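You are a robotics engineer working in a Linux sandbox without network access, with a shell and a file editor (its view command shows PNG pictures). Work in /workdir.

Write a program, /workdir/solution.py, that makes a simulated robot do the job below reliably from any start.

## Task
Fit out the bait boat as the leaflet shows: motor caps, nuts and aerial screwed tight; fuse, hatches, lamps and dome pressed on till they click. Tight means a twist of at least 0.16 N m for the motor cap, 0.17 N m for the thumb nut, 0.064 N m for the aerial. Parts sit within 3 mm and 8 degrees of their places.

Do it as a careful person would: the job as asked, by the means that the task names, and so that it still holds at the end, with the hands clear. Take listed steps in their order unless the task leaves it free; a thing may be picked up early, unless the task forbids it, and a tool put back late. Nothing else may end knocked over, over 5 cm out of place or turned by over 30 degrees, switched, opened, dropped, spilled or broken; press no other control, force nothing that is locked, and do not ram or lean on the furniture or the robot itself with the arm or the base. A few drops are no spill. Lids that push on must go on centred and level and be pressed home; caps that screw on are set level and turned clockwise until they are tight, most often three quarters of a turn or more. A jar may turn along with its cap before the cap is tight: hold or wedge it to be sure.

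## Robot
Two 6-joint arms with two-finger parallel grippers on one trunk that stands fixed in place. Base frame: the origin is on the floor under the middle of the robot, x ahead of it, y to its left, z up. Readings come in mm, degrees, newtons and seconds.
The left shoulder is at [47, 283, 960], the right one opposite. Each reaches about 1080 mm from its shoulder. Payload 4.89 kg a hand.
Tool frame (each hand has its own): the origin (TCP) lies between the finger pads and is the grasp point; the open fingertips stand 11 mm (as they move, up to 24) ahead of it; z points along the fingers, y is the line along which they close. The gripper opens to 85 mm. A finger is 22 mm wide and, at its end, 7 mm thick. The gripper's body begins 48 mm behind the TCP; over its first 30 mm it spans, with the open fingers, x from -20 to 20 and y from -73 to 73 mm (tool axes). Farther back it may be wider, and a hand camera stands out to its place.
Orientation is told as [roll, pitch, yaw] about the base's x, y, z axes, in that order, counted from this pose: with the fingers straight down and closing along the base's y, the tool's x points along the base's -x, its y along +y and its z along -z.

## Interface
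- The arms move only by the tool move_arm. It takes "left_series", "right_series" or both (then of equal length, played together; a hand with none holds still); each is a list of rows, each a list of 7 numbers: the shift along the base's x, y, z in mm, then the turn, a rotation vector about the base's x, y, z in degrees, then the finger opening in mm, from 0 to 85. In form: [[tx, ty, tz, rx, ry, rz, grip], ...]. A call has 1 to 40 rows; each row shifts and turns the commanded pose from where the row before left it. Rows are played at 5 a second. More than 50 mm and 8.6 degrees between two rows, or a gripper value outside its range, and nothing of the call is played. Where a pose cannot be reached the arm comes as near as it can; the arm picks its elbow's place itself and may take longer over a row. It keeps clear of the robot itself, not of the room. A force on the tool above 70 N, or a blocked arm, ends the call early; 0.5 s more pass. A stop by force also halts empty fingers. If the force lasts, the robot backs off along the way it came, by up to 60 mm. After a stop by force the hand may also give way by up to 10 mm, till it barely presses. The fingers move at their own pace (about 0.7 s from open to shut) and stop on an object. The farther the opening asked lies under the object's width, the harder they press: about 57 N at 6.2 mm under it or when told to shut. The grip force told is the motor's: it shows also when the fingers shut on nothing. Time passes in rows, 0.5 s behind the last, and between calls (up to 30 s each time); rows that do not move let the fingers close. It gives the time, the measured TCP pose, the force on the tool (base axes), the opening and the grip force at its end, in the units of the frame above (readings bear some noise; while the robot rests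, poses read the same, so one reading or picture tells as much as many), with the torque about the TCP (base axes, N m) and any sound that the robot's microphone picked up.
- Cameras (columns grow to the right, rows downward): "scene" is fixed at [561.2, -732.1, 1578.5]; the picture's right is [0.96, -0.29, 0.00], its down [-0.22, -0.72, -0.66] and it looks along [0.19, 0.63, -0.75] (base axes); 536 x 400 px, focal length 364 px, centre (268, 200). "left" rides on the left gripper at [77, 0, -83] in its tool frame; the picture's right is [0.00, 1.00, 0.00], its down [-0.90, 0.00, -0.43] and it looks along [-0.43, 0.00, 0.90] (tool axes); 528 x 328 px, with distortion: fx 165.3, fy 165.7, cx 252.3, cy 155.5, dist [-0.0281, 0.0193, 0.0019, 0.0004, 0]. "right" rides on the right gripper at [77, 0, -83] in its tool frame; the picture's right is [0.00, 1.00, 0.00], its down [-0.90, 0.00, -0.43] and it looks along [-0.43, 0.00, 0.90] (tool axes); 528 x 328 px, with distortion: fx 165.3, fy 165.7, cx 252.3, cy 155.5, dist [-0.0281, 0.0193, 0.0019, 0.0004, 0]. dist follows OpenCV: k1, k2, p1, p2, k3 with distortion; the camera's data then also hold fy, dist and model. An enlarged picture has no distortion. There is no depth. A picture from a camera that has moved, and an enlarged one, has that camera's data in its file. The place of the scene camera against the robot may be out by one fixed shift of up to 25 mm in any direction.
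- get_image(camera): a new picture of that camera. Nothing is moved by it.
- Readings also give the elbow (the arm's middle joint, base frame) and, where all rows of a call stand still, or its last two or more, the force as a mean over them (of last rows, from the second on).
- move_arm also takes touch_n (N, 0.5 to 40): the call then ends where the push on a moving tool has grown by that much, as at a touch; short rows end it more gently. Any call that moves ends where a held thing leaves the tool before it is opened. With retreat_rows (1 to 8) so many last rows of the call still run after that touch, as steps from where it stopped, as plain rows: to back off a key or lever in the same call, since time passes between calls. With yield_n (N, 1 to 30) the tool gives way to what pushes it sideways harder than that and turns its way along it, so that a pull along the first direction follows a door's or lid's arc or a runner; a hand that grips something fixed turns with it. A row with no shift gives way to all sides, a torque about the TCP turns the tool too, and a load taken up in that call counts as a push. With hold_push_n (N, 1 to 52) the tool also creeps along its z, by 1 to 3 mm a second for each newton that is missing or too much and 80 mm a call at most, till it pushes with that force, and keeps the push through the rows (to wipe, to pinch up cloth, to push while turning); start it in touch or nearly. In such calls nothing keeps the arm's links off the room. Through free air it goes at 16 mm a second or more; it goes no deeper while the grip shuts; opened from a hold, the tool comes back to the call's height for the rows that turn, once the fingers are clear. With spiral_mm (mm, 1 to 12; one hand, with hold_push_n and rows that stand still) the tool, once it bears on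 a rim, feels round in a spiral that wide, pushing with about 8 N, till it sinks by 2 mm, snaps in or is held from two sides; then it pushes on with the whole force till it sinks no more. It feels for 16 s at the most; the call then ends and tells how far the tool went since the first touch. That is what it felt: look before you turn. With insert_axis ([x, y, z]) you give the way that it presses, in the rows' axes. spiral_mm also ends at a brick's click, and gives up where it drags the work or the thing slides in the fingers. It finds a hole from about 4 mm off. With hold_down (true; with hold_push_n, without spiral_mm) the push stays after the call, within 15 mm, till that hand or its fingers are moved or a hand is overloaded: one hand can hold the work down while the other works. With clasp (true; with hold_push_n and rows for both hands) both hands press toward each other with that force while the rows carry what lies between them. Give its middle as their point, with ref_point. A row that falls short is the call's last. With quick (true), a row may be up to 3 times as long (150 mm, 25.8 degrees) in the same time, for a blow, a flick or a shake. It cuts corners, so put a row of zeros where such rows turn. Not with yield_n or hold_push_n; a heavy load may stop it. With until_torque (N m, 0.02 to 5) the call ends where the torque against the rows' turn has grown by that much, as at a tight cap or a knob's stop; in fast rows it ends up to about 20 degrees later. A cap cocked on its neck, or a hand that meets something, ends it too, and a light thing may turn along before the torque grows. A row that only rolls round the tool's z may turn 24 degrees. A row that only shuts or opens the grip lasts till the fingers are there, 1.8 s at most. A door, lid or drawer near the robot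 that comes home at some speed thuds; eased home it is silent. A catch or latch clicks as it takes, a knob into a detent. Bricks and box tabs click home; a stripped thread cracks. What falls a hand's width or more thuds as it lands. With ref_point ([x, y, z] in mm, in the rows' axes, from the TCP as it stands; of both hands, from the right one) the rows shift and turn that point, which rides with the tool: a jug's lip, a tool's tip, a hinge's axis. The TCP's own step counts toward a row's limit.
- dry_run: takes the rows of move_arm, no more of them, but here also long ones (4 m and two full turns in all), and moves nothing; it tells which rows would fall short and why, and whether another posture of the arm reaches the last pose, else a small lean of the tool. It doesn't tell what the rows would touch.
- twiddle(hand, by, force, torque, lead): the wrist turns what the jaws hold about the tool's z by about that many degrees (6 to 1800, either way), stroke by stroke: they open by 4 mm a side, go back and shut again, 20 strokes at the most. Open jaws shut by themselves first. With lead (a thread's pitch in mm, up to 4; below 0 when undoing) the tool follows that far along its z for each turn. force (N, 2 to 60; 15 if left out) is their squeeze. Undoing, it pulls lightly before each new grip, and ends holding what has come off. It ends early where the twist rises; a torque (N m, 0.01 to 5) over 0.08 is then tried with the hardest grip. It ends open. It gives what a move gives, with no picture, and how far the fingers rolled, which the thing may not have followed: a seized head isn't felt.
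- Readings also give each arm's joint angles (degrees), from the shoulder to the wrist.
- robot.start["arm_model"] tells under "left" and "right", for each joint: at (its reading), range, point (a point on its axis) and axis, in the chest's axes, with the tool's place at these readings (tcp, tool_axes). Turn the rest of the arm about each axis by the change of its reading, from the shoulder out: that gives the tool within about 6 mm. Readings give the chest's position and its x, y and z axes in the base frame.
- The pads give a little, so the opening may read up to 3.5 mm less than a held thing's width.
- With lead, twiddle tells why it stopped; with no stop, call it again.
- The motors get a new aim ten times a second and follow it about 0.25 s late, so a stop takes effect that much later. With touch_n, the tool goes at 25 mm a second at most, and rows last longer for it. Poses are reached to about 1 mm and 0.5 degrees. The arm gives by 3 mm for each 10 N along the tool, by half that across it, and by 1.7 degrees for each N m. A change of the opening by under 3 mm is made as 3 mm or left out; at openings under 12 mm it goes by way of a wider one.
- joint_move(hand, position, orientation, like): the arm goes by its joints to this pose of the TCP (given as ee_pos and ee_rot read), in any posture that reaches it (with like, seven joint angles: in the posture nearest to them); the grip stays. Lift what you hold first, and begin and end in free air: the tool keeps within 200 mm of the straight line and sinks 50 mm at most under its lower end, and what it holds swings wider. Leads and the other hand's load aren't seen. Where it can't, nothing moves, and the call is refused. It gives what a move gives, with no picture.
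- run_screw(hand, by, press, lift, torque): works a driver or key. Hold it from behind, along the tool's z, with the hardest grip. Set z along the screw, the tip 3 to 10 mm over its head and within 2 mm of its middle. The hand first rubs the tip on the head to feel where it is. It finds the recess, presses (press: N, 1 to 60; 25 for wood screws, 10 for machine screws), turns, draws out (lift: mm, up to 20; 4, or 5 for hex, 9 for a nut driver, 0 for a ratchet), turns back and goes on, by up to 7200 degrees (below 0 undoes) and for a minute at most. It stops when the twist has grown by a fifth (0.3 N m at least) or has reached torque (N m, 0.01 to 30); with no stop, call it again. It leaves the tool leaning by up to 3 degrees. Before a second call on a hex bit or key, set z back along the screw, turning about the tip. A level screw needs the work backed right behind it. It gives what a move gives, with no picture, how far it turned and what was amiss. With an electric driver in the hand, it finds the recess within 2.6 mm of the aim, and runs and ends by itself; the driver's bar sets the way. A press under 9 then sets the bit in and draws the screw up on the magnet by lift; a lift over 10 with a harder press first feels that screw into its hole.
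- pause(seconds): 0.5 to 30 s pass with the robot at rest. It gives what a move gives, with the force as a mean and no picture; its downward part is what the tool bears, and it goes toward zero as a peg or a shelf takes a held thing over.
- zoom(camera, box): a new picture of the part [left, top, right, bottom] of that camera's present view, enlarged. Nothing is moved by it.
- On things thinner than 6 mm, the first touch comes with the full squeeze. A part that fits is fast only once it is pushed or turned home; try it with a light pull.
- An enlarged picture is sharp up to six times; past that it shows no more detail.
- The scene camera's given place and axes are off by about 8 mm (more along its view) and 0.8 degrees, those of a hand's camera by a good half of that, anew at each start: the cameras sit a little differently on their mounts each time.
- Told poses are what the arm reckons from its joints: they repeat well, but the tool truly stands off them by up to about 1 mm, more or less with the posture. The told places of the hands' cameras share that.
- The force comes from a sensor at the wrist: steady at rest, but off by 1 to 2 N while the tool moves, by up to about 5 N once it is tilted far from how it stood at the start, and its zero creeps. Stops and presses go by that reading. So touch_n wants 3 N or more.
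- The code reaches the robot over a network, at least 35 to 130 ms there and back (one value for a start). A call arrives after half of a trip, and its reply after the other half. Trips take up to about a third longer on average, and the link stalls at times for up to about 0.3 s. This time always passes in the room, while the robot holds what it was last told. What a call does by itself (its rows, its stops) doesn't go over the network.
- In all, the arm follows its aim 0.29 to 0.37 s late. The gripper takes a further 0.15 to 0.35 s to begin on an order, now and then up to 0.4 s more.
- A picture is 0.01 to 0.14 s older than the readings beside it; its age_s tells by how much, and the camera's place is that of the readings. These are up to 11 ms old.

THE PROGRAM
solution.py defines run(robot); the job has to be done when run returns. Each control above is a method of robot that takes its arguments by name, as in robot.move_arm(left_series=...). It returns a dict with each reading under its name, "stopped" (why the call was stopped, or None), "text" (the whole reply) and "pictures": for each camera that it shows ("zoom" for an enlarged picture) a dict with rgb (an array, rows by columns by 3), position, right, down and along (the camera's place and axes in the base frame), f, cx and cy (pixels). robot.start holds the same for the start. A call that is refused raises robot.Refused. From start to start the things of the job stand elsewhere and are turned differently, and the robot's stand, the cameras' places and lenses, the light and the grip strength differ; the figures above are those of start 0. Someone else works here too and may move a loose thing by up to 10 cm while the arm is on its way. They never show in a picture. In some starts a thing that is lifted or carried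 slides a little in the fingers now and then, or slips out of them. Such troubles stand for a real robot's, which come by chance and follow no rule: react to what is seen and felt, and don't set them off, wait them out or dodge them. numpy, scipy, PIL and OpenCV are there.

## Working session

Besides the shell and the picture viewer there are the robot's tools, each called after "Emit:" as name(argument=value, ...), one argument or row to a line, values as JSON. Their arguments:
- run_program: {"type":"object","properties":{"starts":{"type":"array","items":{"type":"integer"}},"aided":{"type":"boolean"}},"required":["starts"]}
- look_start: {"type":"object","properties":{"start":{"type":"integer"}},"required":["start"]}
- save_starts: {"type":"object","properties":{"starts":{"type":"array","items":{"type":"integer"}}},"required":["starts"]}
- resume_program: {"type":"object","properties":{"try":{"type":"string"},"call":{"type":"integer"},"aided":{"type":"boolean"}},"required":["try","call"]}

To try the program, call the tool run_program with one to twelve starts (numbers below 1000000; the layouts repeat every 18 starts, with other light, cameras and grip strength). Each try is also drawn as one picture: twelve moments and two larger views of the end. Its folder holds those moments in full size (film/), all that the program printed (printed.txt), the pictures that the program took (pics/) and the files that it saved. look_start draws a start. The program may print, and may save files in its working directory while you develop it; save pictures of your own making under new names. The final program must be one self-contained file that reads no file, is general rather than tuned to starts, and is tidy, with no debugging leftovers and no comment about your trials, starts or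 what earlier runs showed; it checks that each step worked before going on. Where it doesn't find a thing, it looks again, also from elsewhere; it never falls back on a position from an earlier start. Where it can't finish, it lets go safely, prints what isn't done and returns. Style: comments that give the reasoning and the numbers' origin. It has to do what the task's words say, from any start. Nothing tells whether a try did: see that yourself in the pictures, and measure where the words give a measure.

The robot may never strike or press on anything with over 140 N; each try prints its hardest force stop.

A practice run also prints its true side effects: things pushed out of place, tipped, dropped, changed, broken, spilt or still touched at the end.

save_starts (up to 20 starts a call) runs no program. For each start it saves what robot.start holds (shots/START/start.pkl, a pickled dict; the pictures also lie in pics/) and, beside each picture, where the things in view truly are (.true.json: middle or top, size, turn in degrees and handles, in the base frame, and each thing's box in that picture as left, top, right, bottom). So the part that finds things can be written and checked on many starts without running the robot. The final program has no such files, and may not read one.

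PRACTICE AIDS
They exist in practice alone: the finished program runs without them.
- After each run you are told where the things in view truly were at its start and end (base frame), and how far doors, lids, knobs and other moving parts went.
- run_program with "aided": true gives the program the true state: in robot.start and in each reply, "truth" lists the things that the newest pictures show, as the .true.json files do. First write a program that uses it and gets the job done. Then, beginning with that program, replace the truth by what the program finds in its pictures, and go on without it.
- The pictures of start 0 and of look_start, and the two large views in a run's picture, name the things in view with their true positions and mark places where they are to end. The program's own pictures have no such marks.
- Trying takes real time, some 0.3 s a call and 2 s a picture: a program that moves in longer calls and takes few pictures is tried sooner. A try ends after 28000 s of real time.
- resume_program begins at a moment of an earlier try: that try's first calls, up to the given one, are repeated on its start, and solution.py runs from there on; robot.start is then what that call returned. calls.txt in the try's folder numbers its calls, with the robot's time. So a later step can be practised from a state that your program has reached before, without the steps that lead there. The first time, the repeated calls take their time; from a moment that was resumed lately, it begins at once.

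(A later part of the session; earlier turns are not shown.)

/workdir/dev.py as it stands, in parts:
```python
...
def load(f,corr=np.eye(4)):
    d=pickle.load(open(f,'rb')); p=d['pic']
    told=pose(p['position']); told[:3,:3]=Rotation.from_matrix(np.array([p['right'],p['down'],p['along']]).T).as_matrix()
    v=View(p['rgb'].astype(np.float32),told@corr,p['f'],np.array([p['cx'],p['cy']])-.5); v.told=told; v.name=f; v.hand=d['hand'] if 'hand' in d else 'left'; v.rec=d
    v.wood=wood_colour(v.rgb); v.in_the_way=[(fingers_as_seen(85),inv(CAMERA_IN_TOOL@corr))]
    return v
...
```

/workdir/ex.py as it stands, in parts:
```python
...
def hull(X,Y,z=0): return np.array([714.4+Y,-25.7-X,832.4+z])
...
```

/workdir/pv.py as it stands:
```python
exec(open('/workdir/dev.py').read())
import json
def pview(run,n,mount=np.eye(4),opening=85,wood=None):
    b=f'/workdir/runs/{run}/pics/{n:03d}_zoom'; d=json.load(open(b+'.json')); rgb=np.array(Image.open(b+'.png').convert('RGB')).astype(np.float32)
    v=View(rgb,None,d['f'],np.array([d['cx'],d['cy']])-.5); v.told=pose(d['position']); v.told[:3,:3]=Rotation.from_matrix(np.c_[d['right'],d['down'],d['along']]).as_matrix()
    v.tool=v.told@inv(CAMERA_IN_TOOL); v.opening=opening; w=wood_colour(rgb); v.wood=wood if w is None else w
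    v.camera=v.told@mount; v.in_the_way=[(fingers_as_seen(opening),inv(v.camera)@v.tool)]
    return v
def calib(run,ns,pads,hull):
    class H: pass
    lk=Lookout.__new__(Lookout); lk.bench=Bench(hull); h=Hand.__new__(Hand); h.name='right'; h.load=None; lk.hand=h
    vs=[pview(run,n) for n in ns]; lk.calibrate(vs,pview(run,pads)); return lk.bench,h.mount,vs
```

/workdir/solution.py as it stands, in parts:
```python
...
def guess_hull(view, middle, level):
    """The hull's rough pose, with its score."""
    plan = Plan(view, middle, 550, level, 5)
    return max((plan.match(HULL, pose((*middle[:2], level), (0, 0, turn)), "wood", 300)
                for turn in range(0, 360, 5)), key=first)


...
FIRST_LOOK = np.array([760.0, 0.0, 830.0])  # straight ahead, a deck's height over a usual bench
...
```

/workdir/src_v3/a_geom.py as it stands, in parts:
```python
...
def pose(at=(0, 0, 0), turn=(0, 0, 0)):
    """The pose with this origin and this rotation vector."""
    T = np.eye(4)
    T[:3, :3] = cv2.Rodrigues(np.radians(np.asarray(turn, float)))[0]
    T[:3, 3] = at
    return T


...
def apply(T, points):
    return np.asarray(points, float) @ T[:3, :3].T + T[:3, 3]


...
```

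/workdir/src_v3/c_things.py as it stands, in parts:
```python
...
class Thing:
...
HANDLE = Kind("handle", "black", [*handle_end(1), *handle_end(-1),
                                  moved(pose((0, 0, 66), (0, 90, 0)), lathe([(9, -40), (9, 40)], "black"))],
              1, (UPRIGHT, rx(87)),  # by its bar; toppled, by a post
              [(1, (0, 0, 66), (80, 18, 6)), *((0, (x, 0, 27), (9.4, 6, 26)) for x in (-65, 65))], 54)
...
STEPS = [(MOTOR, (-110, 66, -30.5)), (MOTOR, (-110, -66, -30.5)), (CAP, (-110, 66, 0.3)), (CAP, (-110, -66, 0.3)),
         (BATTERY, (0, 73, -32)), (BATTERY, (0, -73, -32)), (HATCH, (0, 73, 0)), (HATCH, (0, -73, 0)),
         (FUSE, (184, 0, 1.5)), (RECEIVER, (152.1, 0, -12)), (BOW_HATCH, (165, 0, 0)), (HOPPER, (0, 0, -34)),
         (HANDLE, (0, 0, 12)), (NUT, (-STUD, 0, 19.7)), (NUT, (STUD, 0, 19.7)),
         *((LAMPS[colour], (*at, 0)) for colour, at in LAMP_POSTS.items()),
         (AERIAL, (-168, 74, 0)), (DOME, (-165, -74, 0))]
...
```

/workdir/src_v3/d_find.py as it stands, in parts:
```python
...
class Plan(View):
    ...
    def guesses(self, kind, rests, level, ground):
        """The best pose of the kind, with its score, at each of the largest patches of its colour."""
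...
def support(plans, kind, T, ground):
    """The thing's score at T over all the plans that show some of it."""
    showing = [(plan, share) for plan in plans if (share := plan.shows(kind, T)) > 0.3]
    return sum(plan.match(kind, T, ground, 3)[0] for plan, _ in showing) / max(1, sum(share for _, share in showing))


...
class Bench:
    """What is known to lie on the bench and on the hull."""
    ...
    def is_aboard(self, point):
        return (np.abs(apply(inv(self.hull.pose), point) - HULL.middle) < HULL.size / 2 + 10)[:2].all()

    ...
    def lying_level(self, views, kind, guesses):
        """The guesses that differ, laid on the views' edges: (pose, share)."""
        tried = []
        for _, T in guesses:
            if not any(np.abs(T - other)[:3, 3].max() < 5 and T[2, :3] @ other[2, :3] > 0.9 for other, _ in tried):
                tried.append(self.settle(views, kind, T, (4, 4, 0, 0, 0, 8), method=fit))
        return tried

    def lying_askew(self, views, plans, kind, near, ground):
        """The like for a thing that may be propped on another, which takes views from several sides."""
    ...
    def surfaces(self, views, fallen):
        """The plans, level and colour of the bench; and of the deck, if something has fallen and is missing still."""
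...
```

```bash
cd /workdir && sed -n 335,545p solution.py; sed -n 1094,1356p solution.py
```

```text
    for i, (view, solids, in_camera, screens) in enumerate(scene(x)):
        points, normals = outline(view, solids, in_camera, screens)
        if len(points):
            pixels = view.pixels(apply(in_camera, points))
            moves = np.array([view.pixels(apply(other[i][2], points)) - pixels for other in nudged]) / 0.01
            yield view, pixels, normals, moves


def fit(scene, spread, start=0.0, reaches=(8, 5, 3, 2, 2), expected=None):
    """Adjust numbers till model outlines lie on the pictures' edges (robust Gauss-Newton).

    scene(x) gives a list of (view, solids, pose in the camera's frame, screens); spread is how far
    each number may be off what is expected, which is the start unless given.  Returns the numbers
    and the share of the outline that lies within a pixel and a half of a clear edge.
    """
    x, spread, share = np.zeros(len(spread)) + start, np.maximum(spread, 1e-3), 0.0
    expected = x if expected is None else expected
    for reach in reaches:
        found = [((moves * normals).sum(2).T, *nearest_edges(view, pixels, normals, reach))
                 for view, pixels, normals, moves in outlines(scene, x)]
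        if not found:
            break
        slopes, gaps, clear = map(np.concatenate, zip(*found))
        step = np.zeros(len(x))
        for width in np.geomspace(1.2 * reach, max(0.3 * reach, 0.8), 6):
            # Neighbouring points share their errors, so each counts as good to 2 pixels only.
            weight = clear / (1 + ((gaps - slopes @ step) / width) ** 2) ** 2 / 2.0 ** 2
            step = np.linalg.solve((slopes.T * weight) @ slopes + np.diag(spread ** -2),
                                   (slopes.T * weight) @ gaps - (x - expected) / spread ** 2)
        x = x + step
        share = float(np.mean(clear * (np.abs(gaps - slopes @ step) < 1.5)))
    return x, share


def seek(scene, spread):
    """Like fit, for numbers near zero, but it first tries thousands of them: the nearest edge may be a rib
    or a shadow, while only the true pose has edges all round."""
    spread, chance = np.array(spread, float), np.random.default_rng(0)
    expected = np.zeros(len(spread))
    parts = list(outlines(scene, expected))
    count = sum(len(pixels) for _, pixels, _, _ in parts)
    if not count:
        return expected, 0.0
    some = np.s_[::count // 400 + 1]

    def unlikely(x):
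        return 0.006 * ((x / np.maximum(spread, 1e-3)) ** 2).sum(-1)

    def ranked(tries, strict):
        values = []
        for view, pixels, normals, moves in parts:
            at = np.clip(np.round(pixels[some] + np.tensordot(tries, moves[:, some], 1)), 0, view.size - 1).astype(int)
            direction = np.round(heading(normals[some].T) / 15).astype(int) % 12
            values.append(edge_maps(view)[strict][direction, at[..., 1], at[..., 0]])
        return tries[np.argsort(unlikely(tries) - np.hstack(values).mean(1))]

    tries = chance.normal(size=(4000, len(spread))) * spread * chance.uniform(0.1, 1.6, (4000, 1))
    for strict, scatter in ((0, 0.25), (0, 0.15), (1, 0.08)):
        tries = np.repeat(ranked(tries, strict)[:40], 30, 0)
        tries += chance.normal(size=tries.shape) * spread * scatter
    found = [fit(scene, spread, x, (3, 2, 2), expected) for x in (expected, ranked(tries, 1)[0])]
    return max(found, key=lambda pair: pair[1] - unlikely(pair[0]))


# ----------------------------------------------------------------------------------------------
# The kit.  Sizes were measured by laying these outlines over close pictures.  A part's frame has
# z up when it is fitted; the hull's lies on the deck over the hopper well, x to the bow, y to port.
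# ----------------------------------------------------------------------------------------------
UPRIGHT, ON_END, ON_SIDE, UPSIDE_DOWN = np.eye(4), ry(90), rx(90), rx(180)
ANY_FACE = (UPRIGHT, ON_SIDE, ON_END, UPSIDE_DOWN)
ANY_END = (UPRIGHT, ON_END, UPSIDE_DOWN)
STUD = 102  # from the middle of the handle to either of its studs


class Kind:
    """A kind of thing.

    rests:   the ways in which it can lie on a level top, the way it is laid out first
    pinches: (axis, middle, size) of each box whose faces across that axis the pads can take
    floor:   the lowest level, in its frame, that the pads may reach when it is fitted
    clicks, tight: whether it is pressed on, or the twist (N m) to which it is screwed
    proud:   how far over its home it rests before that; lead: its thread's pitch
    """

    def __init__(self, name, colour, solids, count=1, rests=(UPRIGHT,), pinches=(), floor=0.0,
                 is_round=False, clicks=False, tight=None, proud=0.0, lead=0.0):
        self.name, self.colour, self.solids, self.count = name, colour, solids, count
        self.rests, self.pinches, self.floor = rests, pinches, floor
        self.is_round, self.clicks, self.tight, self.proud, self.lead = is_round, clicks, tight, proud, lead
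        self.points = np.vstack([solid.points for solid in solids])
        self.size = np.ptp(self.points, axis=0)
        self.middle = self.points.min(0) + self.size / 2
        self.top = np.array([self.size[0] / 2 if solids[0].hollow else 0, 0, self.points[:, 2].max()])  # to press on
        self.skin = skin(solids, max(6.0, self.size.max() / 25))
        self.spins = np.array([rz(a) for a in range(0, 360, 15 if is_round else 180)])  # all look alike
        self.turned_over = pose(self.middle) @ UPSIDE_DOWN @ pose(-self.middle)

    def resting(self, rest, at, level, turn=0.0):
        """Its pose when it lies in that way on that level, with its middle over the point at."""
        T = rz(turn) @ rest
        return shifted(T, [*(at[:2] - apply(T, self.middle)[:2]), level - apply(T, self.points)[:, 2].min()])

    def turns(self, rest):
        """The turns about the vertical that look different when it lies in that way."""
        upright = abs(rest[2, 2]) > 0.9
        if upright and self.is_round:
            return [0]
        step = np.clip(700 / self.size.max(), 4, 18)  # its ends move by 6 mm
        return np.arange(0, 180 if upright else 360, step)


class Thing:
    def __init__(self, kind, where):
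        self.kind, self.pose = kind, where
        self.seat = None  # its pose on the hull, once it is there
        self.fast = False  # whether it has clicked there, or is screwed tight
        self.turned = 0.0  # how far it has been screwed since it was set on

    @property
    def middle(self):
        return apply(self.pose, self.kind.middle)


def flats(size, axes):
    return [("xyz".index(axis), (0, 0, size[2] / 2), size) for axis in axes]


def waist(diameter, low, high):
    """A cylinder touches the pads along a line; a strip of 6 mm stands for it."""
    return [(1, (0, 0, (low + high) / 2), (6, diameter, high - low))]


def ring(outer, inner, z, colour, ground, at=(0, 0)):
    return [lathe([(outer, z)], colour, at), lathe([(inner, z + 0.01)], ground, at)]


def lid(length, width, height, colour, rounding):
    """A rounded box with the crease round its top, which is easily taken for the outline if left out."""
    inset = 0.29 * rounding
    return [block(length, width, 0, height, colour, rounding=rounding),
            block(length - 2 * inset, width - 2 * inset, height - inset, height - inset, colour)]


def moved(T, solid):
    return Solid(apply(T, solid.points), solid.colour, solid.outline)


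def lamp(colour):
    solids = [lathe([(10.7, 0), (10.7, 11.3)], "black"),
              lathe([(10.8, 11.3), (10.4, 22.4), (8, 26.5), (4.2, 28.1), (0.5, 28.8)], colour)]
    return Kind(colour + " lamp", colour, solids, 1, (ON_END, UPRIGHT), waist(21.3, 0, 22), 2.5,
                is_round=True, clicks=True, proud=1.5)


def handle_end(side):
    return [block(56, 24, 0, 8, "black", at=(86 * side, 0)), lathe([(3.6, 8.01)], None, (STUD * side, 0)),
            lathe([(4.7, 8), (4.7, 53)], "black", (65 * side, 0)),
            Solid([(side * (x + dx), y, z + dz) for x, z in ((65, 52), (40, 66)) for y in (-4, 4)
                   for dx, dz in ((3, 3.6), (-3, -3.6))], "black", outline=False)]


MOTOR = Kind("motor", "yellow",
             [lathe([(14, 0), (14, 14)]), lathe([(14, 14), (14, 40)], "yellow"),
              lathe([(14, 40), (14, 49)], outline=False), lathe([(14, 49), (14, 54), (13, 55)], "black"),
              lathe([(4, 55.1)], "brass")],
             2, ANY_END, waist(28, 0, 54), 43, is_round=True)
CAP = Kind("motor cap", "black",
           [lathe([(22.85, 0), (23, 3), (23, 23.2), (21.1, 29)], "black"), lathe([(21.1, 29.01)], "black")],
           2, ANY_END, waist(45.3, 0, 27), 8, is_round=True, tight=0.16, proud=4, lead=2.5)
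BATTERY = Kind("battery", "blue", [block(85, 34, 0, 52, "blue", rounding=2.8), block(60, 18, 52.1, 52.1, "white")],
               2, ANY_FACE, flats((85, 34, 52), "yz"), 39)
HATCH = Kind("battery hatch", "black", lid(106.2, 54.3, 25, "black", 2.4),
             2, ANY_FACE, flats((106, 54, 25), "yz"), 5, clicks=True, proud=1.3)
FUSE = Kind("fuse", "orange", [block(8.9, 28.2, 0, 19.5, "orange", rounding=0.4),
                               *(block(1, 8, -12, 0, at=(0, y)) for y in (-6.8, 6.8))],
            1, (ON_END, ON_SIDE, UPSIDE_DOWN), flats((9, 29, 19.5), "xy"), 4, clicks=True, proud=3.2)
RECEIVER = Kind("receiver", "grey",
                [Solid([*block(26, 33.6, 2.5, 32, rounding=0.7).points, *block(21.4, 29, 0, 0).points], "grey")],
                1, ANY_FACE, flats((26, 34, 32), "xyz"), 19)
BOW_HATCH = Kind("bow hatch", "olive", lid(72.1, 56, 26, "olive", 2.3),
                 1, ANY_FACE, flats((72, 56, 26), "xyz"), 5, clicks=True, proud=2)
HOPPER = Kind("hopper", "grey",
              [Solid([*block(96, 51.4, 50, 56, rounding=2).points, *block(92, 47, 0, 6, rounding=2).points],
                     "grey", hollow=True), block(92, 49, 56.1, 56.1)],
              1, ANY_FACE, flats((96, 51.4, 56), "yz"), 38)
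HANDLE = Kind("handle", "black", [*handle_end(1), *handle_end(-1),
                                  moved(pose((0, 0, 66), (0, 90, 0)), lathe([(9, -40), (9, 40)], "black"))],
              1, (UPRIGHT, rx(87)),  # by its bar; toppled, by a post
              [(1, (0, 0, 66), (80, 18, 6)), *((0, (x, 0, 27), (9.4, 6, 26)) for x in (-65, 65))], 54)
NUT = Kind("thumb nut", "brass", [lathe([(12.1, 0), (12, 11)], "brass"), lathe([(3.8, 11.01)])],
           2, (UPRIGHT, ON_END), waist(24.4, 0, 11), 2.5, is_round=True, tight=0.17, proud=5.7, lead=1)
LAMPS = {colour: lamp(colour) for colour in ("white", "green", "red")}
AERIAL = Kind("aerial", "black",
              [lathe([(8.3, 0), (8.3, 13)], "brass"), lathe([(8.9, 13), (8.8, 25), (4.3, 29)], "black"),
               lathe([(4.3, 29), (3.4, 112)], "black"), lathe([(4.3, 112), (4.3, 121)], "black")],
              1, (UPRIGHT, ry(92.5)), waist(7.8, 30, 112), 50, is_round=True, tight=0.064, proud=3, lead=1)
DOME = Kind("dome", "cream", [lathe([(19.1, 0), (19.1, 8.3), (18.5, 13), (14.2, 18.5), (8, 20.5)], "cream")],
            1, ANY_END, waist(37.6, 0, 8.3), 1.5, is_round=True, clicks=True, proud=2.5)
BLOCK = Kind("block", "pine", [block(90, 50, 0, 16, "pine", rounding=0.5)])
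# Large things first: once found, they can't be taken for smaller ones of the same colour.
KIT = [HANDLE, HATCH, HOPPER, BATTERY, BLOCK, AERIAL, BOW_HATCH, CAP, DOME, MOTOR, RECEIVER, FUSE,
       *LAMPS.values(), NUT]

DECK_HEIGHT = 92.0
DECK_EDGE = [(x, y * side) for side in (1, -1) for x, y in
             [(-190, 95), (-187, 102), (-180, 105), (125, 105), (175, 85.7), (215, 51.8), (241, 7)]]
LAMP_POSTS = {"white": (-168, 0), "green": (100, -74), "red": (100, 74)}


def hull_body():
    body = [(x * wide, y * wide ** 2, z) for x, y in DECK_EDGE for wide, z in ((1, -0.1), (1.006, -40), (0.95, -85))]


def footing(kind, T):
    """For a part that rests at T: its upward direction, and the lowest level that the pads may reach along it."""
    up = T[2, :3].round(3)
    return tuple(up), round((kind.points @ up).min() + 1.5, 1)


def seat_footing(kind):
    return (0, 0, 1), kind.floor


def is_overhung(kind, pinch, up):
    """Whether the part itself is in the way of fingers that come down on either side of this box."""
    axis, middle, size = pinch
    away = kind.skin - middle
    beside = np.abs(away[:, axis]) - size[axis] / 2
    in_line = np.abs(away @ np.cross(np.eye(3)[axis], up)) < 11
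    return ((beside > 2.5) & (beside < 20) & in_line & (away @ up > 0)).any()


@functools.lru_cache(None)
def bites(kind, *footings):
    """The ways to take the part from the first of these footings that suit them all: within 60 degrees of
    straight down, and as deep as they allow."""
    found = []
    ups = np.array([up for up, _ in footings], float)
    pinches = [pinch for pinch in kind.pinches if not is_overhung(kind, pinch, ups[0])]
    for (axis, middle, size), angle in itertools.product(pinches, range(0, 360, 15)):
        closing, width = np.eye(3)[axis], size[axis]
        along = pose(turn=angle * closing)[:3, :3] @ np.eye(3)[axis - 1]
        across = np.cross(closing, along)
        if np.abs(ups @ closing).max() > 0.4 or (ups @ along).max() > -0.45:
            continue
        offsets = np.arange(-40, 40.1, 0.5) + across @ middle
        tips = offsets[:, None] * across + (closing @ middle) * closing
        # The part may enter 34 mm between the pads; a thin rod goes on between the links.
        within = np.abs(kind.skin @ across - offsets[:, None]) < 21
        depths = np.where(within, kind.skin @ along, np.inf).min(1) + (34 if kind.size[axis] > 20 else 74)
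        for up, (_, floor) in zip(ups, footings):
            corner = 11 * abs(across @ up) + (width / 2 + 7) * abs(closing @ up)
            depths = np.minimum(depths, (tips @ up - corner - floor) / -(along @ up))
        steps = [[0] if k == axis else (np.arange(round(size[k])) + 0.5) - round(size[k]) / 2 for k in range(3)]
        face = np.array(list(itertools.product(*steps))) + middle  # one point to the square millimetre
        behind = depths[:, None] - face @ along
        # A pad is 22 by 37 mm, but it holds only with what lies 1.5 mm inside its rounded rim.
        under = (np.abs(face @ across - offsets[:, None]) < 9.5) & (behind > 1.5) & (behind < 35.5)
        area = under.sum(1)
        centres = under @ face / np.maximum(area, 1)[:, None]
        lever = np.linalg.norm(np.cross(centres - middle, ups[-1]), axis=1)
        hold = np.minimum(np.sqrt(area), 16) - 0.3 * lever - 0.05 * np.abs(centres @ across - offsets)
        k = hold.argmax()
        if np.sqrt(area[k]) > 3.5:
            tool = pose(tips[k] + (depths[k] - fingertip(width)) * along)
            tool[:3, :3] = np.c_[across, closing, along]
            found += [Bite(tool @ rz(turn), width, 0.4 * max(10 - hold[k], 0)) for turn in (0, 180)]
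    return found


@functools.lru_cache(None)
def rough_bites(kind, rest_footing, draw):
    """Grips from all sides, leaning any way and off the middle, for a part that lies too close to something
    or too far off.  The pads aren't square to it, so they only serve to move it to a better spot.

    Draw 0 is a regular set.  Further draws are scattered round it, and take the part nearer to its top.
    """
    up, floor = np.array(rest_footing[0]), rest_footing[1]
    flat = np.linalg.svd([up])[2]
    level = pose()
    level[:3, :3] = np.c_[flat[1], np.cross(unit(up), flat[1]), unit(up)]
    _, middle, size = kind.pinches[0]
    leans = [(0, 0), *itertools.product((10, 20, 28, 36), range(0, 360, 30))]
    wishes = np.array([(*leaning, turn, offset, 0.0) for leaning in leans
                       for turn in range(0, 360, 15) for offset in (0, -7, 7)])
    if draw:
        higher = max(np.abs(up) @ size / 2 - 6, 0)
        wishes += np.random.default_rng(draw).uniform((-6, -15, -7, -2, 0), (8, 15, 7, 2, higher), wishes.shape)
    found = []
    for by, toward, turn, offset, higher in wishes:
        tool = shifted(level @ rz(toward) @ ry(by) @ rz(turn - toward) @ FINGERS_DOWN, middle + higher * up)
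        x, y, z = apply(inv(tool), kind.skin).T
        between = y[(np.abs(x - offset) < 21) & (z < 8)]
        width = np.ceil(np.ptp(between) / 3) * 3
        if width < 72:
            # The tips go 4 mm past that point; where the floor forbids it, they must at least come level with it.
            tip = fingertip(width)
            tool = tool @ pose((offset, (between.min() + between.max()) / 2, 4 - tip))
            corners = apply(tool, [(x, side * (width / 2 + 7), tip) for x in (-11, 11) for side in (-1, 1)])
            short = max(floor - 0.5 - (corners @ up).min(), 0) / -(tool[:3, 2] @ up)
            askew = min(abs(width - size[axis]) for axis, _, size in kind.pinches)
            cost = 5 + askew / 3 + abs(offset) / 7 + short / 2 + higher / 8 + 8 * abs(tool[:3, 1] @ up)
            if short < 4.5:
                found.append(Bite(tool @ pose((0, 0, -short)), width, cost))
    return found


@functools.lru_cache(None)
def fingertip_poses():
    """Poses of the shut fingers, leaning any way, with the lowest part of their rounded tips on the origin.
    They lie close together, since the hand fits between tall things only within a few degrees."""
    leans = [(0, 0), *itertools.product(range(10, 43, 2), range(0, 360, 6))]
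    leaning = np.array([rz(toward) @ ry(by) @ rz(-toward) for by, toward in leans])
    tools = (leaning[:, None] @ [rz(turn) @ FINGERS_DOWN for turn in range(0, 360, 8)]).reshape(-1, 4, 4)
    corners = carried(tools, np.array([(x, y, fingertip(0) - 2) for x in (-7, 7) for y in (-6, 6)]))
    nearness = np.exp(-corners[..., 2:])
    tools[:, :3, 3] = -(nearness * corners).sum(1) / nearness.sum(1)
    return tools


class Planner:
    """Chooses the hand and the grip that take one thing to its seat."""

    def __init__(self, bench, thing, seat):
        self.bench, self.thing, self.kind = bench, thing, thing.kind
        self.relief = Relief(bench, but=thing)
        self.seats = bench.hull.pose @ seat @ self.kind.spins
        self.as_it_lies, self.footing = shifted(thing.pose, -thing.pose[:3, 3]), footing(self.kind, thing.pose)

    def alike(self, T):
        """A round part that stands on an end can be taken from any side."""
        return T @ self.kind.spins if self.kind.is_round and abs(T[2, 2]) > 0.9 else T[None]

    def at_seat(self, hand, bite):
        """The cost of each turn of the seat.  The camera should be inboard, where it sees much of the hull."""
        tools = self.seats @ bite.tool
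        upright = bite.tool[2, 2] < -0.99
        cost = self.relief.ease(hand, tools, bite.width, 60 if self.kind.tight and upright else 0)
        eyes = (tools @ CAMERA_IN_TOOL)[:, :2, 3]
        return (cost + np.linalg.norm(eyes - self.bench.hull.pose[:2, 3], axis=1) / 300
                + (2 if self.kind.tight and not upright else 0))

    def pickings(self, target_footing):
        """Each way to take the thing that also suits that footing."""
        for hand, bite in itertools.product(SIDE, bites(self.kind, self.footing, target_footing)):
            tools = self.alike(self.thing.pose) @ bite.tool
            cost = self.relief.ease(hand, tools, bite.width) + bite.cost
            if np.isfinite(cost.min()):
                yield Move(cost.min(), hand, bite, tools[cost.argmin()], None, False)

    def rough_pickings(self, draw):
        """The few easiest rough ones.  After the first draw they need only just fit, since the hand comes
        down ready to stop at a touch."""
        relief, found = Relief(self.bench, but=self.thing, snug=draw > 0), []
        choice = sorted(rough_bites(self.kind, self.footing, draw), key=lambda bite: bite.width)
        for width, group in itertools.groupby(choice, lambda bite: bite.width):
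            group = list(group)
            tools = self.thing.pose @ np.array([bite.tool for bite in group])
            for hand in SIDE:
                cost = relief.ease(hand, tools, width) + [bite.cost for bite in group]
                found += [Move(cost[k], hand, group[k], tools[k], None, False)
                          for k in np.argsort(cost)[:3] if np.isfinite(cost[k])]
        return sorted(found, key=first)[:8]

    def direct(self):
        for move in self.pickings(seat_footing(self.kind)):
            cost = move.cost + self.at_seat(move.hand, move.bite)
            if np.isfinite(cost.min()):
                yield move._replace(cost=cost.min(), target=self.seats[cost.argmin()], to_seat=True)

    def free(self, poses, margin):
        """Which of the poses on the bench leave that margin round the thing.  All between things is bench."""
        edges = ConvexHull(self.bench.extent).equations
        points = carried(poses.reshape(-1, 4, 4), self.kind.skin)
        points[..., 2] = self.bench.level
        return ((self.relief.gap(points, widened(self.relief.height, margin // 2)) > -1)
                & ((points[..., :2] @ edges[:, :2].T + edges[:, 2]).max((1, 2)) < 0)).reshape(poses.shape[:-2])

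    def by_bench(self, rest, pickings, margin=14):
        """For each picking, the best spot on the bench from which either hand can take the part on to its seat."""
        if not pickings:
            return
        spots = self.bench.hull.pose[:2, 3] + [(x, y) for x in (-190, -165, -140, -90, -30, 30, 90, 150)
                                               for y in range(-420, 421, 35)]
        poses = np.array([[self.kind.resting(rest, spot, self.bench.level, turn) for turn in range(0, 360, 30)]
                          for spot in spots])
        free = self.free(poses, margin)
        if not free.any():
            return
        lying, rest_footing = poses[free], footing(self.kind, rest)
        onward = np.full(len(lying), np.inf)
        for hand, bite in itertools.product(SIDE, bites(self.kind, rest_footing, seat_footing(self.kind))):
            seat_cost = self.at_seat(hand, bite).min() + bite.cost
            if seat_cost < onward.max():
                onward = np.minimum(onward, self.relief.ease(hand, lying @ bite.tool, bite.width) + seat_cost)
        if np.isinf(onward).all():  # then it needs room to be tipped once more
            for other in (footing(self.kind, other) for other in self.kind.rests):
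                if bites(self.kind, other, seat_footing(self.kind)) and np.dot(other[0], rest_footing[0]) < 0.5:
                    for hand, bite in itertools.product(SIDE, bites(self.kind, rest_footing, other)):
                        onward = np.minimum(onward, self.relief.ease(hand, lying @ bite.tool, bite.width) + 30)
        cost = np.full(free.shape, np.inf)
        cost[free] = onward
        if len(self.alike(rest)) > 1:
            cost[:] = cost.min(1, keepdims=True)
        # With no way on from anywhere, a spot near the seat is at least a step toward it.
        onward = np.minimum(cost[free], 50) + np.linalg.norm(lying[:, :3, 3] - self.seats[0, :3, 3], axis=1) / 500
        for move in pickings:
            cost = move.cost + self.relief.ease(move.hand, lying @ move.bite.tool, move.bite.width) + onward + 3
            if np.isfinite(cost.min()):
                yield move._replace(cost=cost.min(), target=lying[cost.argmin()])

    def other_spot(self, hand, bite):
        """Where the part, held with this bite, can be set down if the way to its old place is blocked."""
        moves = list(self.by_bench(self.as_it_lies, [Move(0, hand, bite, None, None, False)]))
        return moves[0].target if moves else self.thing.pose

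    def slides(self):
        """Straight ways on which the shut fingertips can draw the thing by its top to where the pads can take it."""
        kind, relief = self.kind, Relief(self.bench, but=self.thing, snug=True)
        points = apply(self.thing.pose, kind.points)
        height = points[:, 2].max() - self.bench.level
        if height > 1.2 * np.ptp(points[:, :2], axis=0).min():  # it would topple
            return
        shifts = np.array([[pose(far * rz(a)[:3, 0]) for far in range(0, 301, 15)] for a in range(0, 360, 10)])
        lying = shifts @ self.thing.pose
        free = self.free(lying, 6).cumprod(1) > 0
        ends = np.array([self.alike(T) for T in lying[free]]).reshape(-1, 4, 4)
        onward = np.full(free.shape, np.inf)
        for hand, bite in itertools.product(SIDE, bites(kind, self.footing)) if free.any() else ():
            cost = self.relief.ease(hand, ends @ bite.tool, bite.width).reshape(free.sum(), -1).min(1) + bite.cost
            onward[free] = np.minimum(onward[free], cost)
        onward = np.maximum(onward[:, 1:], onward[:, :-1])  # it may fall a little short
        tools = shifted(fingertip_poses(), (*self.thing.middle[:2], self.bench.level + height))
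        for hand in SIDE:
            at_start = relief.ease(hand, tools, 0)
            for tool in tools[np.argsort(at_start)[:min(np.isfinite(at_start).sum(), 20)]]:
                cost = np.full(free.shape, np.inf)
                cost[free] = relief.ease(hand, shifts[free] @ tool, 0)
                cost = (np.maximum.accumulate(cost, 1)[:, 1:] + onward + np.arange(onward.shape[1]) / 5
                        + (self.relief.room(hand, tool[None], 0)[0] < 2))
                if np.isfinite(cost.min()):
                    yield Move(cost.min(), hand, None, tool, lying[:, 1:][cost == cost.min()][0], False)

    def best(self, at_work):
        """The easiest move, or None.  It is a little easier to go on with the hand that is at work."""
        def rating(move):
            return move.cost + (move.hand != at_work)

        moves = list(self.direct())
        for rest in self.kind.rests:
            if abs(rest[2, 2] + 1) > 0.1 and min(map(rating, moves), default=np.inf) > 17:
                moves += self.by_bench(rest, list(self.pickings(footing(self.kind, rest))))
        for draw in range(5):
            if not moves or (draw == 0 and min(map(rating, moves)) > 22):
                moves += self.by_bench(self.as_it_lies, self.rough_pickings(draw))
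        return min(moves or self.slides(), key=rating, default=None)


def way_out(bench, thing, seat, steps_before):
    """A move to a roomy spot, if the parts of those steps would leave hardly any grip on the thing."""
    def planner_among(things):
        later = copy.copy(bench)
        later.things = things + [Thing(kind, bench.hull.pose @ pose(at)) for kind, at in steps_before]
        return Planner(later, thing, seat)

    now = Planner(bench, thing, seat)
    then = planner_among([other for other in bench.things if other.seat is not None or other.kind not in KIT])
    if any(then.pickings(now.footing)):
        return None
    pickings, left = list(now.pickings(now.footing)) + now.rough_pickings(0), then.rough_pickings(0)
    if len(left) >= np.clip(len(pickings), 1, 5):
        return None
    moves = list(planner_among(bench.things).by_bench(now.as_it_lies, pickings, margin=28))
    return min(moves or now.slides(), key=first, default=None)
```

```bash
cd /workdir; grep -n "" runs/026_start27010/calls.txt | sed -n '1,30p' | cut -c1-170; echo ...; awk '$1+0>=484 && $1+0<=530' runs/026_start27010/calls.txt | cut -c1-170; cat dev.py | head -30; sed -n 1629,1686p solution.py; grep -n "calib(" t7*.py | head
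```

```text
1:1 1.1 s move_arm
2:2 4.6 s move_arm
3:3 5.6 s move_arm
4:4 9.2 s move_arm
5:5 9.4 s zoom
6:6 13.9 s move_arm
7:7 14.1 s zoom
8:8 14.4 s zoom
9:9 18.1 s move_arm
10:10 18.2 s zoom
11:11 22.3 s move_arm
12:12 22.5 s zoom
13:13 29.7 s move_arm
14:14 29.9 s zoom
15:15 37.6 s move_arm
16:16 37.8 s zoom
17:17 44.5 s move_arm
18:18 48.1 s move_arm
19:19 48.3 s zoom
20:20 48.5 s zoom
21:21 52.1 s move_arm
22:22 52.3 s zoom
23:23 56.4 s move_arm
24:24 56.5 s zoom
25:25 62.5 s move_arm
26:26 62.7 s zoom
27:27 69.6 s move_arm
28:28 69.7 s zoom
29:29 106.3 s move_arm
30:30 110.2 s move_arm
...
484 1389.4 s zoom
485 1397.8 s move_arm
486 1398.0 s zoom
487 1402.6 s move_arm
488 1402.8 s zoom
489 1407.5 s move_arm
490 1407.7 s zoom
491 1446.4 s move_arm
492 1447.8 s move_arm
493 1447.9 s zoom
494 1455.0 s move_arm
495 1455.1 s zoom
496 1458.8 s move_arm
497 1459.0 s zoom
498 1460.7 s move_arm
499 1460.8 s zoom
500 1496.4 s move_arm
501 1496.5 s zoom
502 1505.6 s move_arm
503 1505.8 s zoom
504 1506.1 s zoom
505 1510.0 s move_arm
506 1510.2 s zoom
507 1544.2 s move_arm
508 1544.4 s zoom
509 1553.4 s move_arm
510 1553.6 s zoom
511 1558.3 s move_arm
512 1558.5 s zoom
513 1563.6 s move_arm
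514 1563.8 s zoom
515 1597.7 s move_arm
516 1597.9 s zoom
517 1605.8 s move_arm
518 1605.9 s zoom
519 1607.8 s move_arm
520 1608.0 s zoom
521 1610.2 s move_arm
522 1610.4 s zoom
523 1644.7 s move_arm
524 1644.9 s zoom
525 1655.6 s move_arm
526 1655.7 s zoom
527 1660.4 s move_arm
528 1660.6 s zoom
529 1665.2 s move_arm
530 1665.4 s zoom
import pickle,glob,sys,os
from PIL import Image
def note(*a): print(*a)
for _f in sorted(glob.glob('/workdir/src/*.py')): exec(compile(open(_f).read(),_f,'exec'))
np.set_printoptions(precision=2,suppress=True,linewidth=170)
def load(f,corr=np.eye(4)):
    d=pickle.load(open(f,'rb')); p=d['pic']
    told=pose(p['position']); told[:3,:3]=Rotation.from_matrix(np.array([p['right'],p['down'],p['along']]).T).as_matrix()
    v=View(p['rgb'].astype(np.float32),told@corr,p['f'],np.array([p['cx'],p['cy']])-.5); v.told=told; v.name=f; v.hand=d['hand'] if 'hand' in d else 'left'; v.rec=d
    v.wood=wood_colour(v.rgb); v.in_the_way=[(fingers_as_seen(85),inv(CAMERA_IN_TOOL@corr))]
    return v
def draw(items,scale=2,img=None,col=(255,0,255)):
    view=items[0][0]
    im=cv2.resize(view.rgb.astype(np.uint8),None,fx=scale,fy=scale,interpolation=cv2.INTER_CUBIC) if img is None else img
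    for view,solids,T,screens in items:
        P,N=outline(view,solids,T,screens,spacing=5/scale*1.5)
        for u in (view.pixels(apply(T,P))+.5)*scale-.5:
            x,y=int(round(u[0])),int(round(u[1])); im[y:y+1+(scale>1),x:x+1+(scale>1)]=col
    return im
def sheet(ims,out,cols=2):
    h=max(i.shape[0] for i in ims);w=max(i.shape[1] for i in ims)
    M=np.zeros((h*((len(ims)+cols-1)//cols),w*cols,3),np.uint8)
    for k,i in enumerate(ims): M[k//cols*h:k//cols*h+i.shape[0],k%cols*w:k%cols*w+i.shape[1]]=i
    Image.fromarray(M).save(out)

def outline_idx(view,solids,T,screens=(),spacing=4.):
    L=[outline(view,[s],T,[(solids,T),*screens],spacing) for s in solids]
    P,N,o=np.vstack([l[0] for l in L]),np.vstack([l[1] for l in L]),np.concatenate([np.full(len(l[0]),i) for i,l in enumerate(L)])
    # express each point as a blend of two vertices of its solid
    idx=[]
                way.append(way[-1])  # a row at rest, lest the lagging arm cut the corner
        if not hand.play(way):
            raise Trouble(f"the arm was stopped on its way ({hand.reply['stopped']})")

    def view(self, target, distance, yaw, slant):
        """A picture of the target from about there, or None if that is out of reach."""
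        tool = viewpoint(self.hand.name, target, distance, yaw, slant, self.lowest)
        if tool is not None:
            self.travel(self.raised(tool, Relief(self.bench)))
            view = self.hand.picture(AHEAD)
            return view if view.wood is not None else None

    def views(self, wishes):
        side = SIDE[self.hand.name]
        taken = [self.view(self.bench.hull.pose[:3, 3] + (x, side * y, z), distance, side * yaw, slant)
                 for (x, y, z), distance, yaw, slant in wishes]
        return [view for view in taken if view]

    def find_hull(self):
        for name, x, y in [("left", 0, 0), ("left", 0, 300), ("right", 0, -300), ("right", 100, 0)]:
            self.use(name)
            view = self.view(FIRST_LOOK + (x, y, 0), 380, -80 * SIDE[name], 15)
            score, T = guess_hull(view, FIRST_LOOK + (x, y, 0), FIRST_LOOK[2]) if view else (0, None)
            if score > 0.4:
                self.bench.move_hull(T)
                return view
        raise Trouble("the hull is nowhere to be seen")

    def calibrate(self, views, pads):
        """Find how the camera really sits on the hand, together with the hull's pose."""
        hand, hull = self.hand, self.bench.hull.pose

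        def scene(x):
            mount, T = pose(x[:3], x[3:6]), hull @ pose(x[6:9], (0, 0, x[9]))
            return [(view, HULL.solids, inv(view.told @ mount) @ T, ()) for view in views]

        def with_pads(x):
            tool = inv(pads.told @ pose(x[:3], x[3:6])) @ pads.tool
            return scene(x) + [(pads, fingers_as_seen(pads.opening), tool, ())]

        spread = np.array([5, 5, 8, 0.7, 0.7, 0.7, 8, 8, 2, 4])  # the mount's tolerances, then the guess's
        chance, best, share = np.random.default_rng(0), np.zeros(10), 0
        for attempt in range(12):
            x, good = fit(scene, spread, best + chance.normal(0, 0.7 * spread) * (attempt > 0),
                          (14, 10, 7, 5, 3, 2, 2))
            if good > share:
                best, share = x, good
            if share > 0.88:
                break
        if share < 0.7:
            raise Trouble("the hull's outline doesn't fit the pictures")
        x, _ = fit(with_pads, spread, best, (6, 4, 3, 2, 2))
        hand.mount = pose(x[:3], x[3:6])
        self.bench.move_hull(hull @ pose(x[6:9], (0, 0, x[9])))
        self.bench.level = self.bench.hull.pose[2, 3] - DECK_HEIGHT
        for view in views:
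            hand.place_camera(view)
```

```bash
cd /workdir && cat > t75.py <<'EOF'
exec(open('/workdir/pv.py').read())
import time
run='026_start27010'
print(sorted(int(f[:3]) for f in os.listdir(f'runs/{run}/pics') if f.endswith('png') and (int(f[:3])<35 or 484<int(f[:3])<540)))
print(open(f'runs/{run}/pics/493_zoom.json').read()[:600])
EOF
python3 t75.py
```

```text
[0, 0, 0, 6, 9, 10, 12, 15, 18, 21, 25, 26, 29, 31, 34, 487, 493, 495, 497, 499, 502, 504, 506, 508, 510, 512, 515, 517, 519, 521, 523, 525, 527, 530, 532, 535, 537, 539]
{"position": [606.4, 159.8, 1066.2], "right": [-0.0015, 1.0, -0.0017], "down": [0.8992, 0.0021, 0.4376], "along": [0.4376, -0.0008, -0.8992], "f": 287.8, "cx": 264.8, "cy": 274.8, "age_s": 0.039}
```

```bash
cd /workdir && cat > t75.py <<'EOF'
exec(open('/workdir/pv.py').read())
import time
run='026_start27010'
v=pview(run,6); sc,T=guess_hull(v,FIRST_LOOK,FIRST_LOOK[2]); print(sc,T[:3,3])
bench,mount,vs=calib(run,[9,12,15,18,21],10,T)
print(bench.hull.pose,bench.level,mount)
pickle.dump((bench.hull.pose,bench.level,mount),open('c27010.pkl','wb'))
EOF
time python3 t75.py; grep -n "^STEPS\|^LEAFLET_STEPS\|^ORDER" -A14 solution.py | head -40; sed -n 2186,2197p solution.py; sed -n 1556,1587p solution.py
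```

```text
0.5558072328567505 [818.96  75.05 830.  ]
calibrated right 0 0.96 [ 0.96 -2.55  2.75  0.3   0.48 -0.2  -0.59 -3.55  5.1   0.01] [ 1.45 -2.41  3.32  0.36  0.42 -0.24 -0.64 -3.48  4.7   0.02]
[[  0.     1.     0.   815.49]
 [ -1.     0.     0.    75.69]
 [  0.     0.     1.   834.7 ]
 [  0.     0.     0.     1.  ]] 742.6976931748303 [[ 1.    0.    0.01  1.45]
 [-0.    1.   -0.01 -2.41]
 [-0.01  0.01  1.    3.32]
 [ 0.    0.    0.    1.  ]]
575:STEPS = [(MOTOR, (-110, 66, -30.5)), (MOTOR, (-110, -66, -30.5)), (CAP, (-110, 66, 0.3)), (CAP, (-110, -66, 0.3)),
576-         (BATTERY, (0, 73, -32)), (BATTERY, (0, -73, -32)), (HATCH, (0, 73, 0)), (HATCH, (0, -73, 0)),
577-         (FUSE, (184, 0, 1.5)), (RECEIVER, (152.1, 0, -12)), (BOW_HATCH, (165, 0, 0)), (HOPPER, (0, 0, -34)),
578-         (HANDLE, (0, 0, 12)), (NUT, (-STUD, 0, 19.7)), (NUT, (STUD, 0, 19.7)),
579-         *((LAMPS[colour], (*at, 0)) for colour, at in LAMP_POSTS.items()),
580-         (AERIAL, (-168, 74, 0)), (DOME, (-165, -74, 0))]
581-
582-
583-# ----------------------------------------------------------------------------------------------
584-# The gripper, in the tool's frame.
585-# ----------------------------------------------------------------------------------------------
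586-CAMERA_IN_TOOL = pose((77, 0, -84)) @ ry(-25.45) @ rz(90)  # as told; the true mount is measured
587-
588-
589-@functools.lru_cache(None)
def run(robot):
    fitter = Fitter(robot)
    left = list(STEPS)
    try:
        fitter.survey()
        while left:
            fitter.fit_part(left)
            left.pop(0)
        print("The boat is fitted out.")
    except Exception as reason:  # whatever it is, the hand must still let go safely
        print(f"Stopped: {reason}.  Not fitted: {', '.join(kind.name for kind, _ in left)}.")
    fitter.withdraw()
        corner = np.clip((pixels.min(0) + pixels.max(0) - size) / 2, 0, FRAME - size)
        return (*corner, *(corner + size))

    def picture(self, box):
        reply = self.call("zoom", camera=self.name, box=[int(round(b)) for b in box])
        data = reply["pictures"]["zoom"]
        view = View(data["rgb"].astype(np.float32), None, data["f"], np.array([data["cx"], data["cy"]]) - 0.5)
        view.told = pose(data["position"])
        view.told[:3, :3] = Rotation.from_matrix(np.c_[data["right"], data["down"], data["along"]]).as_matrix()
        view.tool, view.opening = self.pose, round(self.opening, 1)
        wood = wood_colour(view.rgb)
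        view.wood = self.wood = self.wood if wood is None else wood
        self.place_camera(view)
        return view

    def place_camera(self, view):
        view.camera = view.told @ self.mount
        tool = inv(view.camera) @ view.tool
        view.in_the_way = [(fingers_as_seen(view.opening), tool)]
        if self.load:
            view.in_the_way.append((self.load.solids, tool @ self.held))


# ----------------------------------------------------------------------------------------------
# Getting about and looking.  One arm works at a time; the other waits beside the robot.
# ----------------------------------------------------------------------------------------------
FIRST_LOOK = np.array([760.0, 0.0, 830.0])  # straight ahead, a deck's height over a usual bench
# Views for the left hand, mirrored for the right: (target from the hull's middle, distance, yaw, slant).
# The hull is seen from three sides, which tells the camera's errors from the hull's own place.
HULL_VIEWS = [((0, 0, 0), 360, -80, 20), ((0, 0, 0), 360, -165, -10), ((0, 0, 0), 360, 70, 15)]
BENCH_VIEWS = [((-110, 330, -DECK_HEIGHT), 410, 0, 5), ((150, 330, -DECK_HEIGHT), 410, -165, 5)]

real	0m3.434s
user	0m4.008s
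sys	0m0.140s
```

```bash
cd /workdir && cat > t76.py <<'EOF'
exec(open('/workdir/pv.py').read())
import time
run='026_start27010'
hull,level,mount=pickle.load(open('c27010.pkl','rb'))
def mk():
    b=Bench(hull.copy()); b.level=level
    for kind,at in STEPS[:12]:
        t=Thing(kind,hull@pose(at)); t.seat=pose(at); t.fast=True; b.things.append(t)
    return b
wood=pview(run,493).wood
for ns in ([493,495,497,499],[502,504,506,508]):
    b=mk()
    views=[pview(run,n,mount,wood=wood) for n in ns]
    for v in views: print(v.eye, v.camera[:3,2])
    for k,(plans,lev,ground) in enumerate(b.surfaces(views,True)):
        kind=HANDLE
        g=[(s,T) for p in plans for s,T in p.guesses(kind,kind.rests,lev,ground) if s>0.15 and (lev==b.level or b.is_aboard(apply(T,kind.middle)))]
        g=sorted(g,key=first,reverse=True)[:16]
        print(ns,ground,[(round(s,2),apply(T,kind.middle).round(),T[2,:3].round(1)) for s,T in g[:6]])
        if not g: continue
        tried=b.lying_level(views,kind,g)
        for T,sh in tried: print('  level',round(sh,2),round(support(plans,kind,T,ground),2),apply(T,kind.middle).round(),T[2,:3].round(2))
        t=time.time()
        ask=b.lying_askew(views,plans,kind,apply(g[0][1],kind.middle),ground)
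        for T,sh in ask: print('  askew',round(sh,2),round(support(plans,kind,T,ground),2),apply(T,kind.middle).round(),T[2,:3].round(2))
        print(time.time()-t)
EOF
time python3 t76.py
```

```text
[ 605.68  161.24 1062.16] [ 0.43  0.01 -0.9 ]
[ 579.86  365.16 1009.5 ] [-0.28 -0.51 -0.81]
[ 451.7   293.56 1009.4 ] [ 0.58  0.01 -0.81]
[ 577.67  218.39 1009.19] [-0.29  0.5  -0.81]
[493, 495, 497, 499] wood [(0.32, array([534., 291., 780.]), array([0., 0., 1.])), (0.31, array([426., 264., 780.]), array([0., 0., 1.])), (0.3, array([554., 292., 780.]), array([0., 0., 1.])), (0.27, array([705., 146., 757.]), array([0. , 1. , 0.1])), (0.26, array([476., 289., 780.]), array([0., 0., 1.])), (0.26, array([705., 145., 757.]), array([0. , 1. , 0.1]))]
  level 0.11 0.04 [533. 291. 780.] [-0. -0.  1.]
  level 0.14 0.1 [424. 263. 780.] [-0. -0.  1.]
  level 0.17 0.02 [555. 292. 780.] [0. 0. 1.]
  level 0.48 0.34 [704. 146. 757.] [-0.    1.    0.05]
  level 0.13 0.13 [476. 288. 780.] [0. 0. 1.]
  level 0.2 0.11 [384. 254. 757.] [0.   1.   0.05]
  level 0.12 0.09 [468. 364. 780.] [0. 0. 1.]
  level 0.4 0.13 [673. 154. 780.] [-0. -0.  1.]
  level 0.12 -0.0 [503. 234. 757.] [-0.    1.    0.05]
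  level 0.22 0.01 [524. 365. 757.] [-0.    1.    0.05]
  level 0.2 0.08 [550. 304. 780.] [-0.  0.  1.]
  level 0.23 -0.0 [525. 288. 757.] [0.   1.   0.05]
  level 0.12 -0.01 [523. 253. 757.] [0.   1.   0.05]
  level 0.45 0.31 [700. 142. 757.] [-0.    1.    0.05]
  level 0.39 0.26 [700. 147. 780.] [-0.  0.  1.]
  askew 0.11 0.13 [466. 300. 775.] [0.08 0.95 0.29]
  askew 0.1 0.07 [466. 300. 776.] [ 0.07 -0.95 -0.3 ]
  askew 0.11 0.1 [480. 290. 761.] [0.02 1.   0.1 ]
  askew 0.09 0.07 [480. 290. 760.] [-0.03 -0.99 -0.14]
  askew 0.12 0.13 [465. 280. 782.] [-0.01 -0.09  1.  ]
  askew 0.14 0.04 [464. 279. 782.] [ 0.05  0.09 -0.99]
  askew 0.12 0.13 [486. 296. 788.] [0.08 0.14 0.99]
  askew 0.13 -0.06 [486. 296. 789.] [ 0.   -0.08 -1.  ]
25.05337405204773
[493, 495, 497, 499] olive []
[ 585.98  237.84 1062.26] [ 0.43  0.01 -0.9 ]
[ 599.04  407.78 1009.79] [-0.29 -0.51 -0.81]
[ 471.    336.64 1010.09] [ 0.58  0.   -0.81]
[ 595.95  261.2  1009.19] [-0.3   0.51 -0.81]
[502, 504, 506, 508] wood [(0.31, array([554., 330., 780.]), array([0., 0., 1.])), (0.29, array([464., 315., 780.]), array([0., 0., 1.])), (0.28, array([525., 330., 757.]), array([0. , 1. , 0.1])), (0.24, array([511., 247., 780.]), array([0., 0., 1.])), (0.24, array([678., 153., 780.]), array([0., 0., 1.])), (0.24, array([504., 254., 757.]), array([0. , 1. , 0.1]))]
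  level 0.14 0.01 [556. 328. 780.] [-0.  0.  1.]
  level 0.12 0.13 [464. 315. 780.] [-0. -0.  1.]
  level 0.28 0.01 [527. 332. 757.] [-0.    1.    0.05]
  level 0.15 0.02 [511. 247. 780.] [-0. -0.  1.]
  level 0.46 0.14 [677. 150. 780.] [-0. -0.  1.]
  level 0.14 -0.01 [503. 254. 757.] [0.   1.   0.05]
  level 0.13 0.12 [453. 332. 757.] [-0.    1.    0.05]
  level 0.12 0.08 [483. 397. 780.] [ 0. -0.  1.]
  level 0.51 0.29 [704. 141. 757.] [0.   1.   0.05]
  level 0.23 0.06 [550. 338. 780.] [-0. -0.  1.]
  level 0.26 0.11 [525. 321. 757.] [-0.    1.    0.05]
  level 0.4 0.2 [704. 160. 780.] [-0.  0.  1.]
  level 0.1 0.08 [456. 384. 757.] [0.   1.   0.05]
  askew 0.13 0.13 [474. 332. 792.] [-0.05 -0.19  0.98]
  askew 0.13 -0.0 [475. 332. 793.] [-0.04  0.18 -0.98]
  askew 0.12 0.12 [472. 310. 785.] [ 0.13 -0.13  0.98]
  askew 0.13 0.06 [473. 310. 784.] [-0.01  0.23 -0.97]
  askew 0.16 0.09 [455. 326. 793.] [ 0.31 -0.94 -0.12]
  askew 0.17 0.0 [456. 326. 791.] [0.3  0.94 0.18]
  askew 0.13 0.14 [478. 322. 790.] [-0.02  0.16  0.99]
  askew 0.13 0.02 [478. 322. 791.] [-0.02 -0.18 -0.98]
21.59444546699524
[502, 504, 506, 508] olive []
real	1m23.534s
user	1m27.478s
sys	0m0.729s
```

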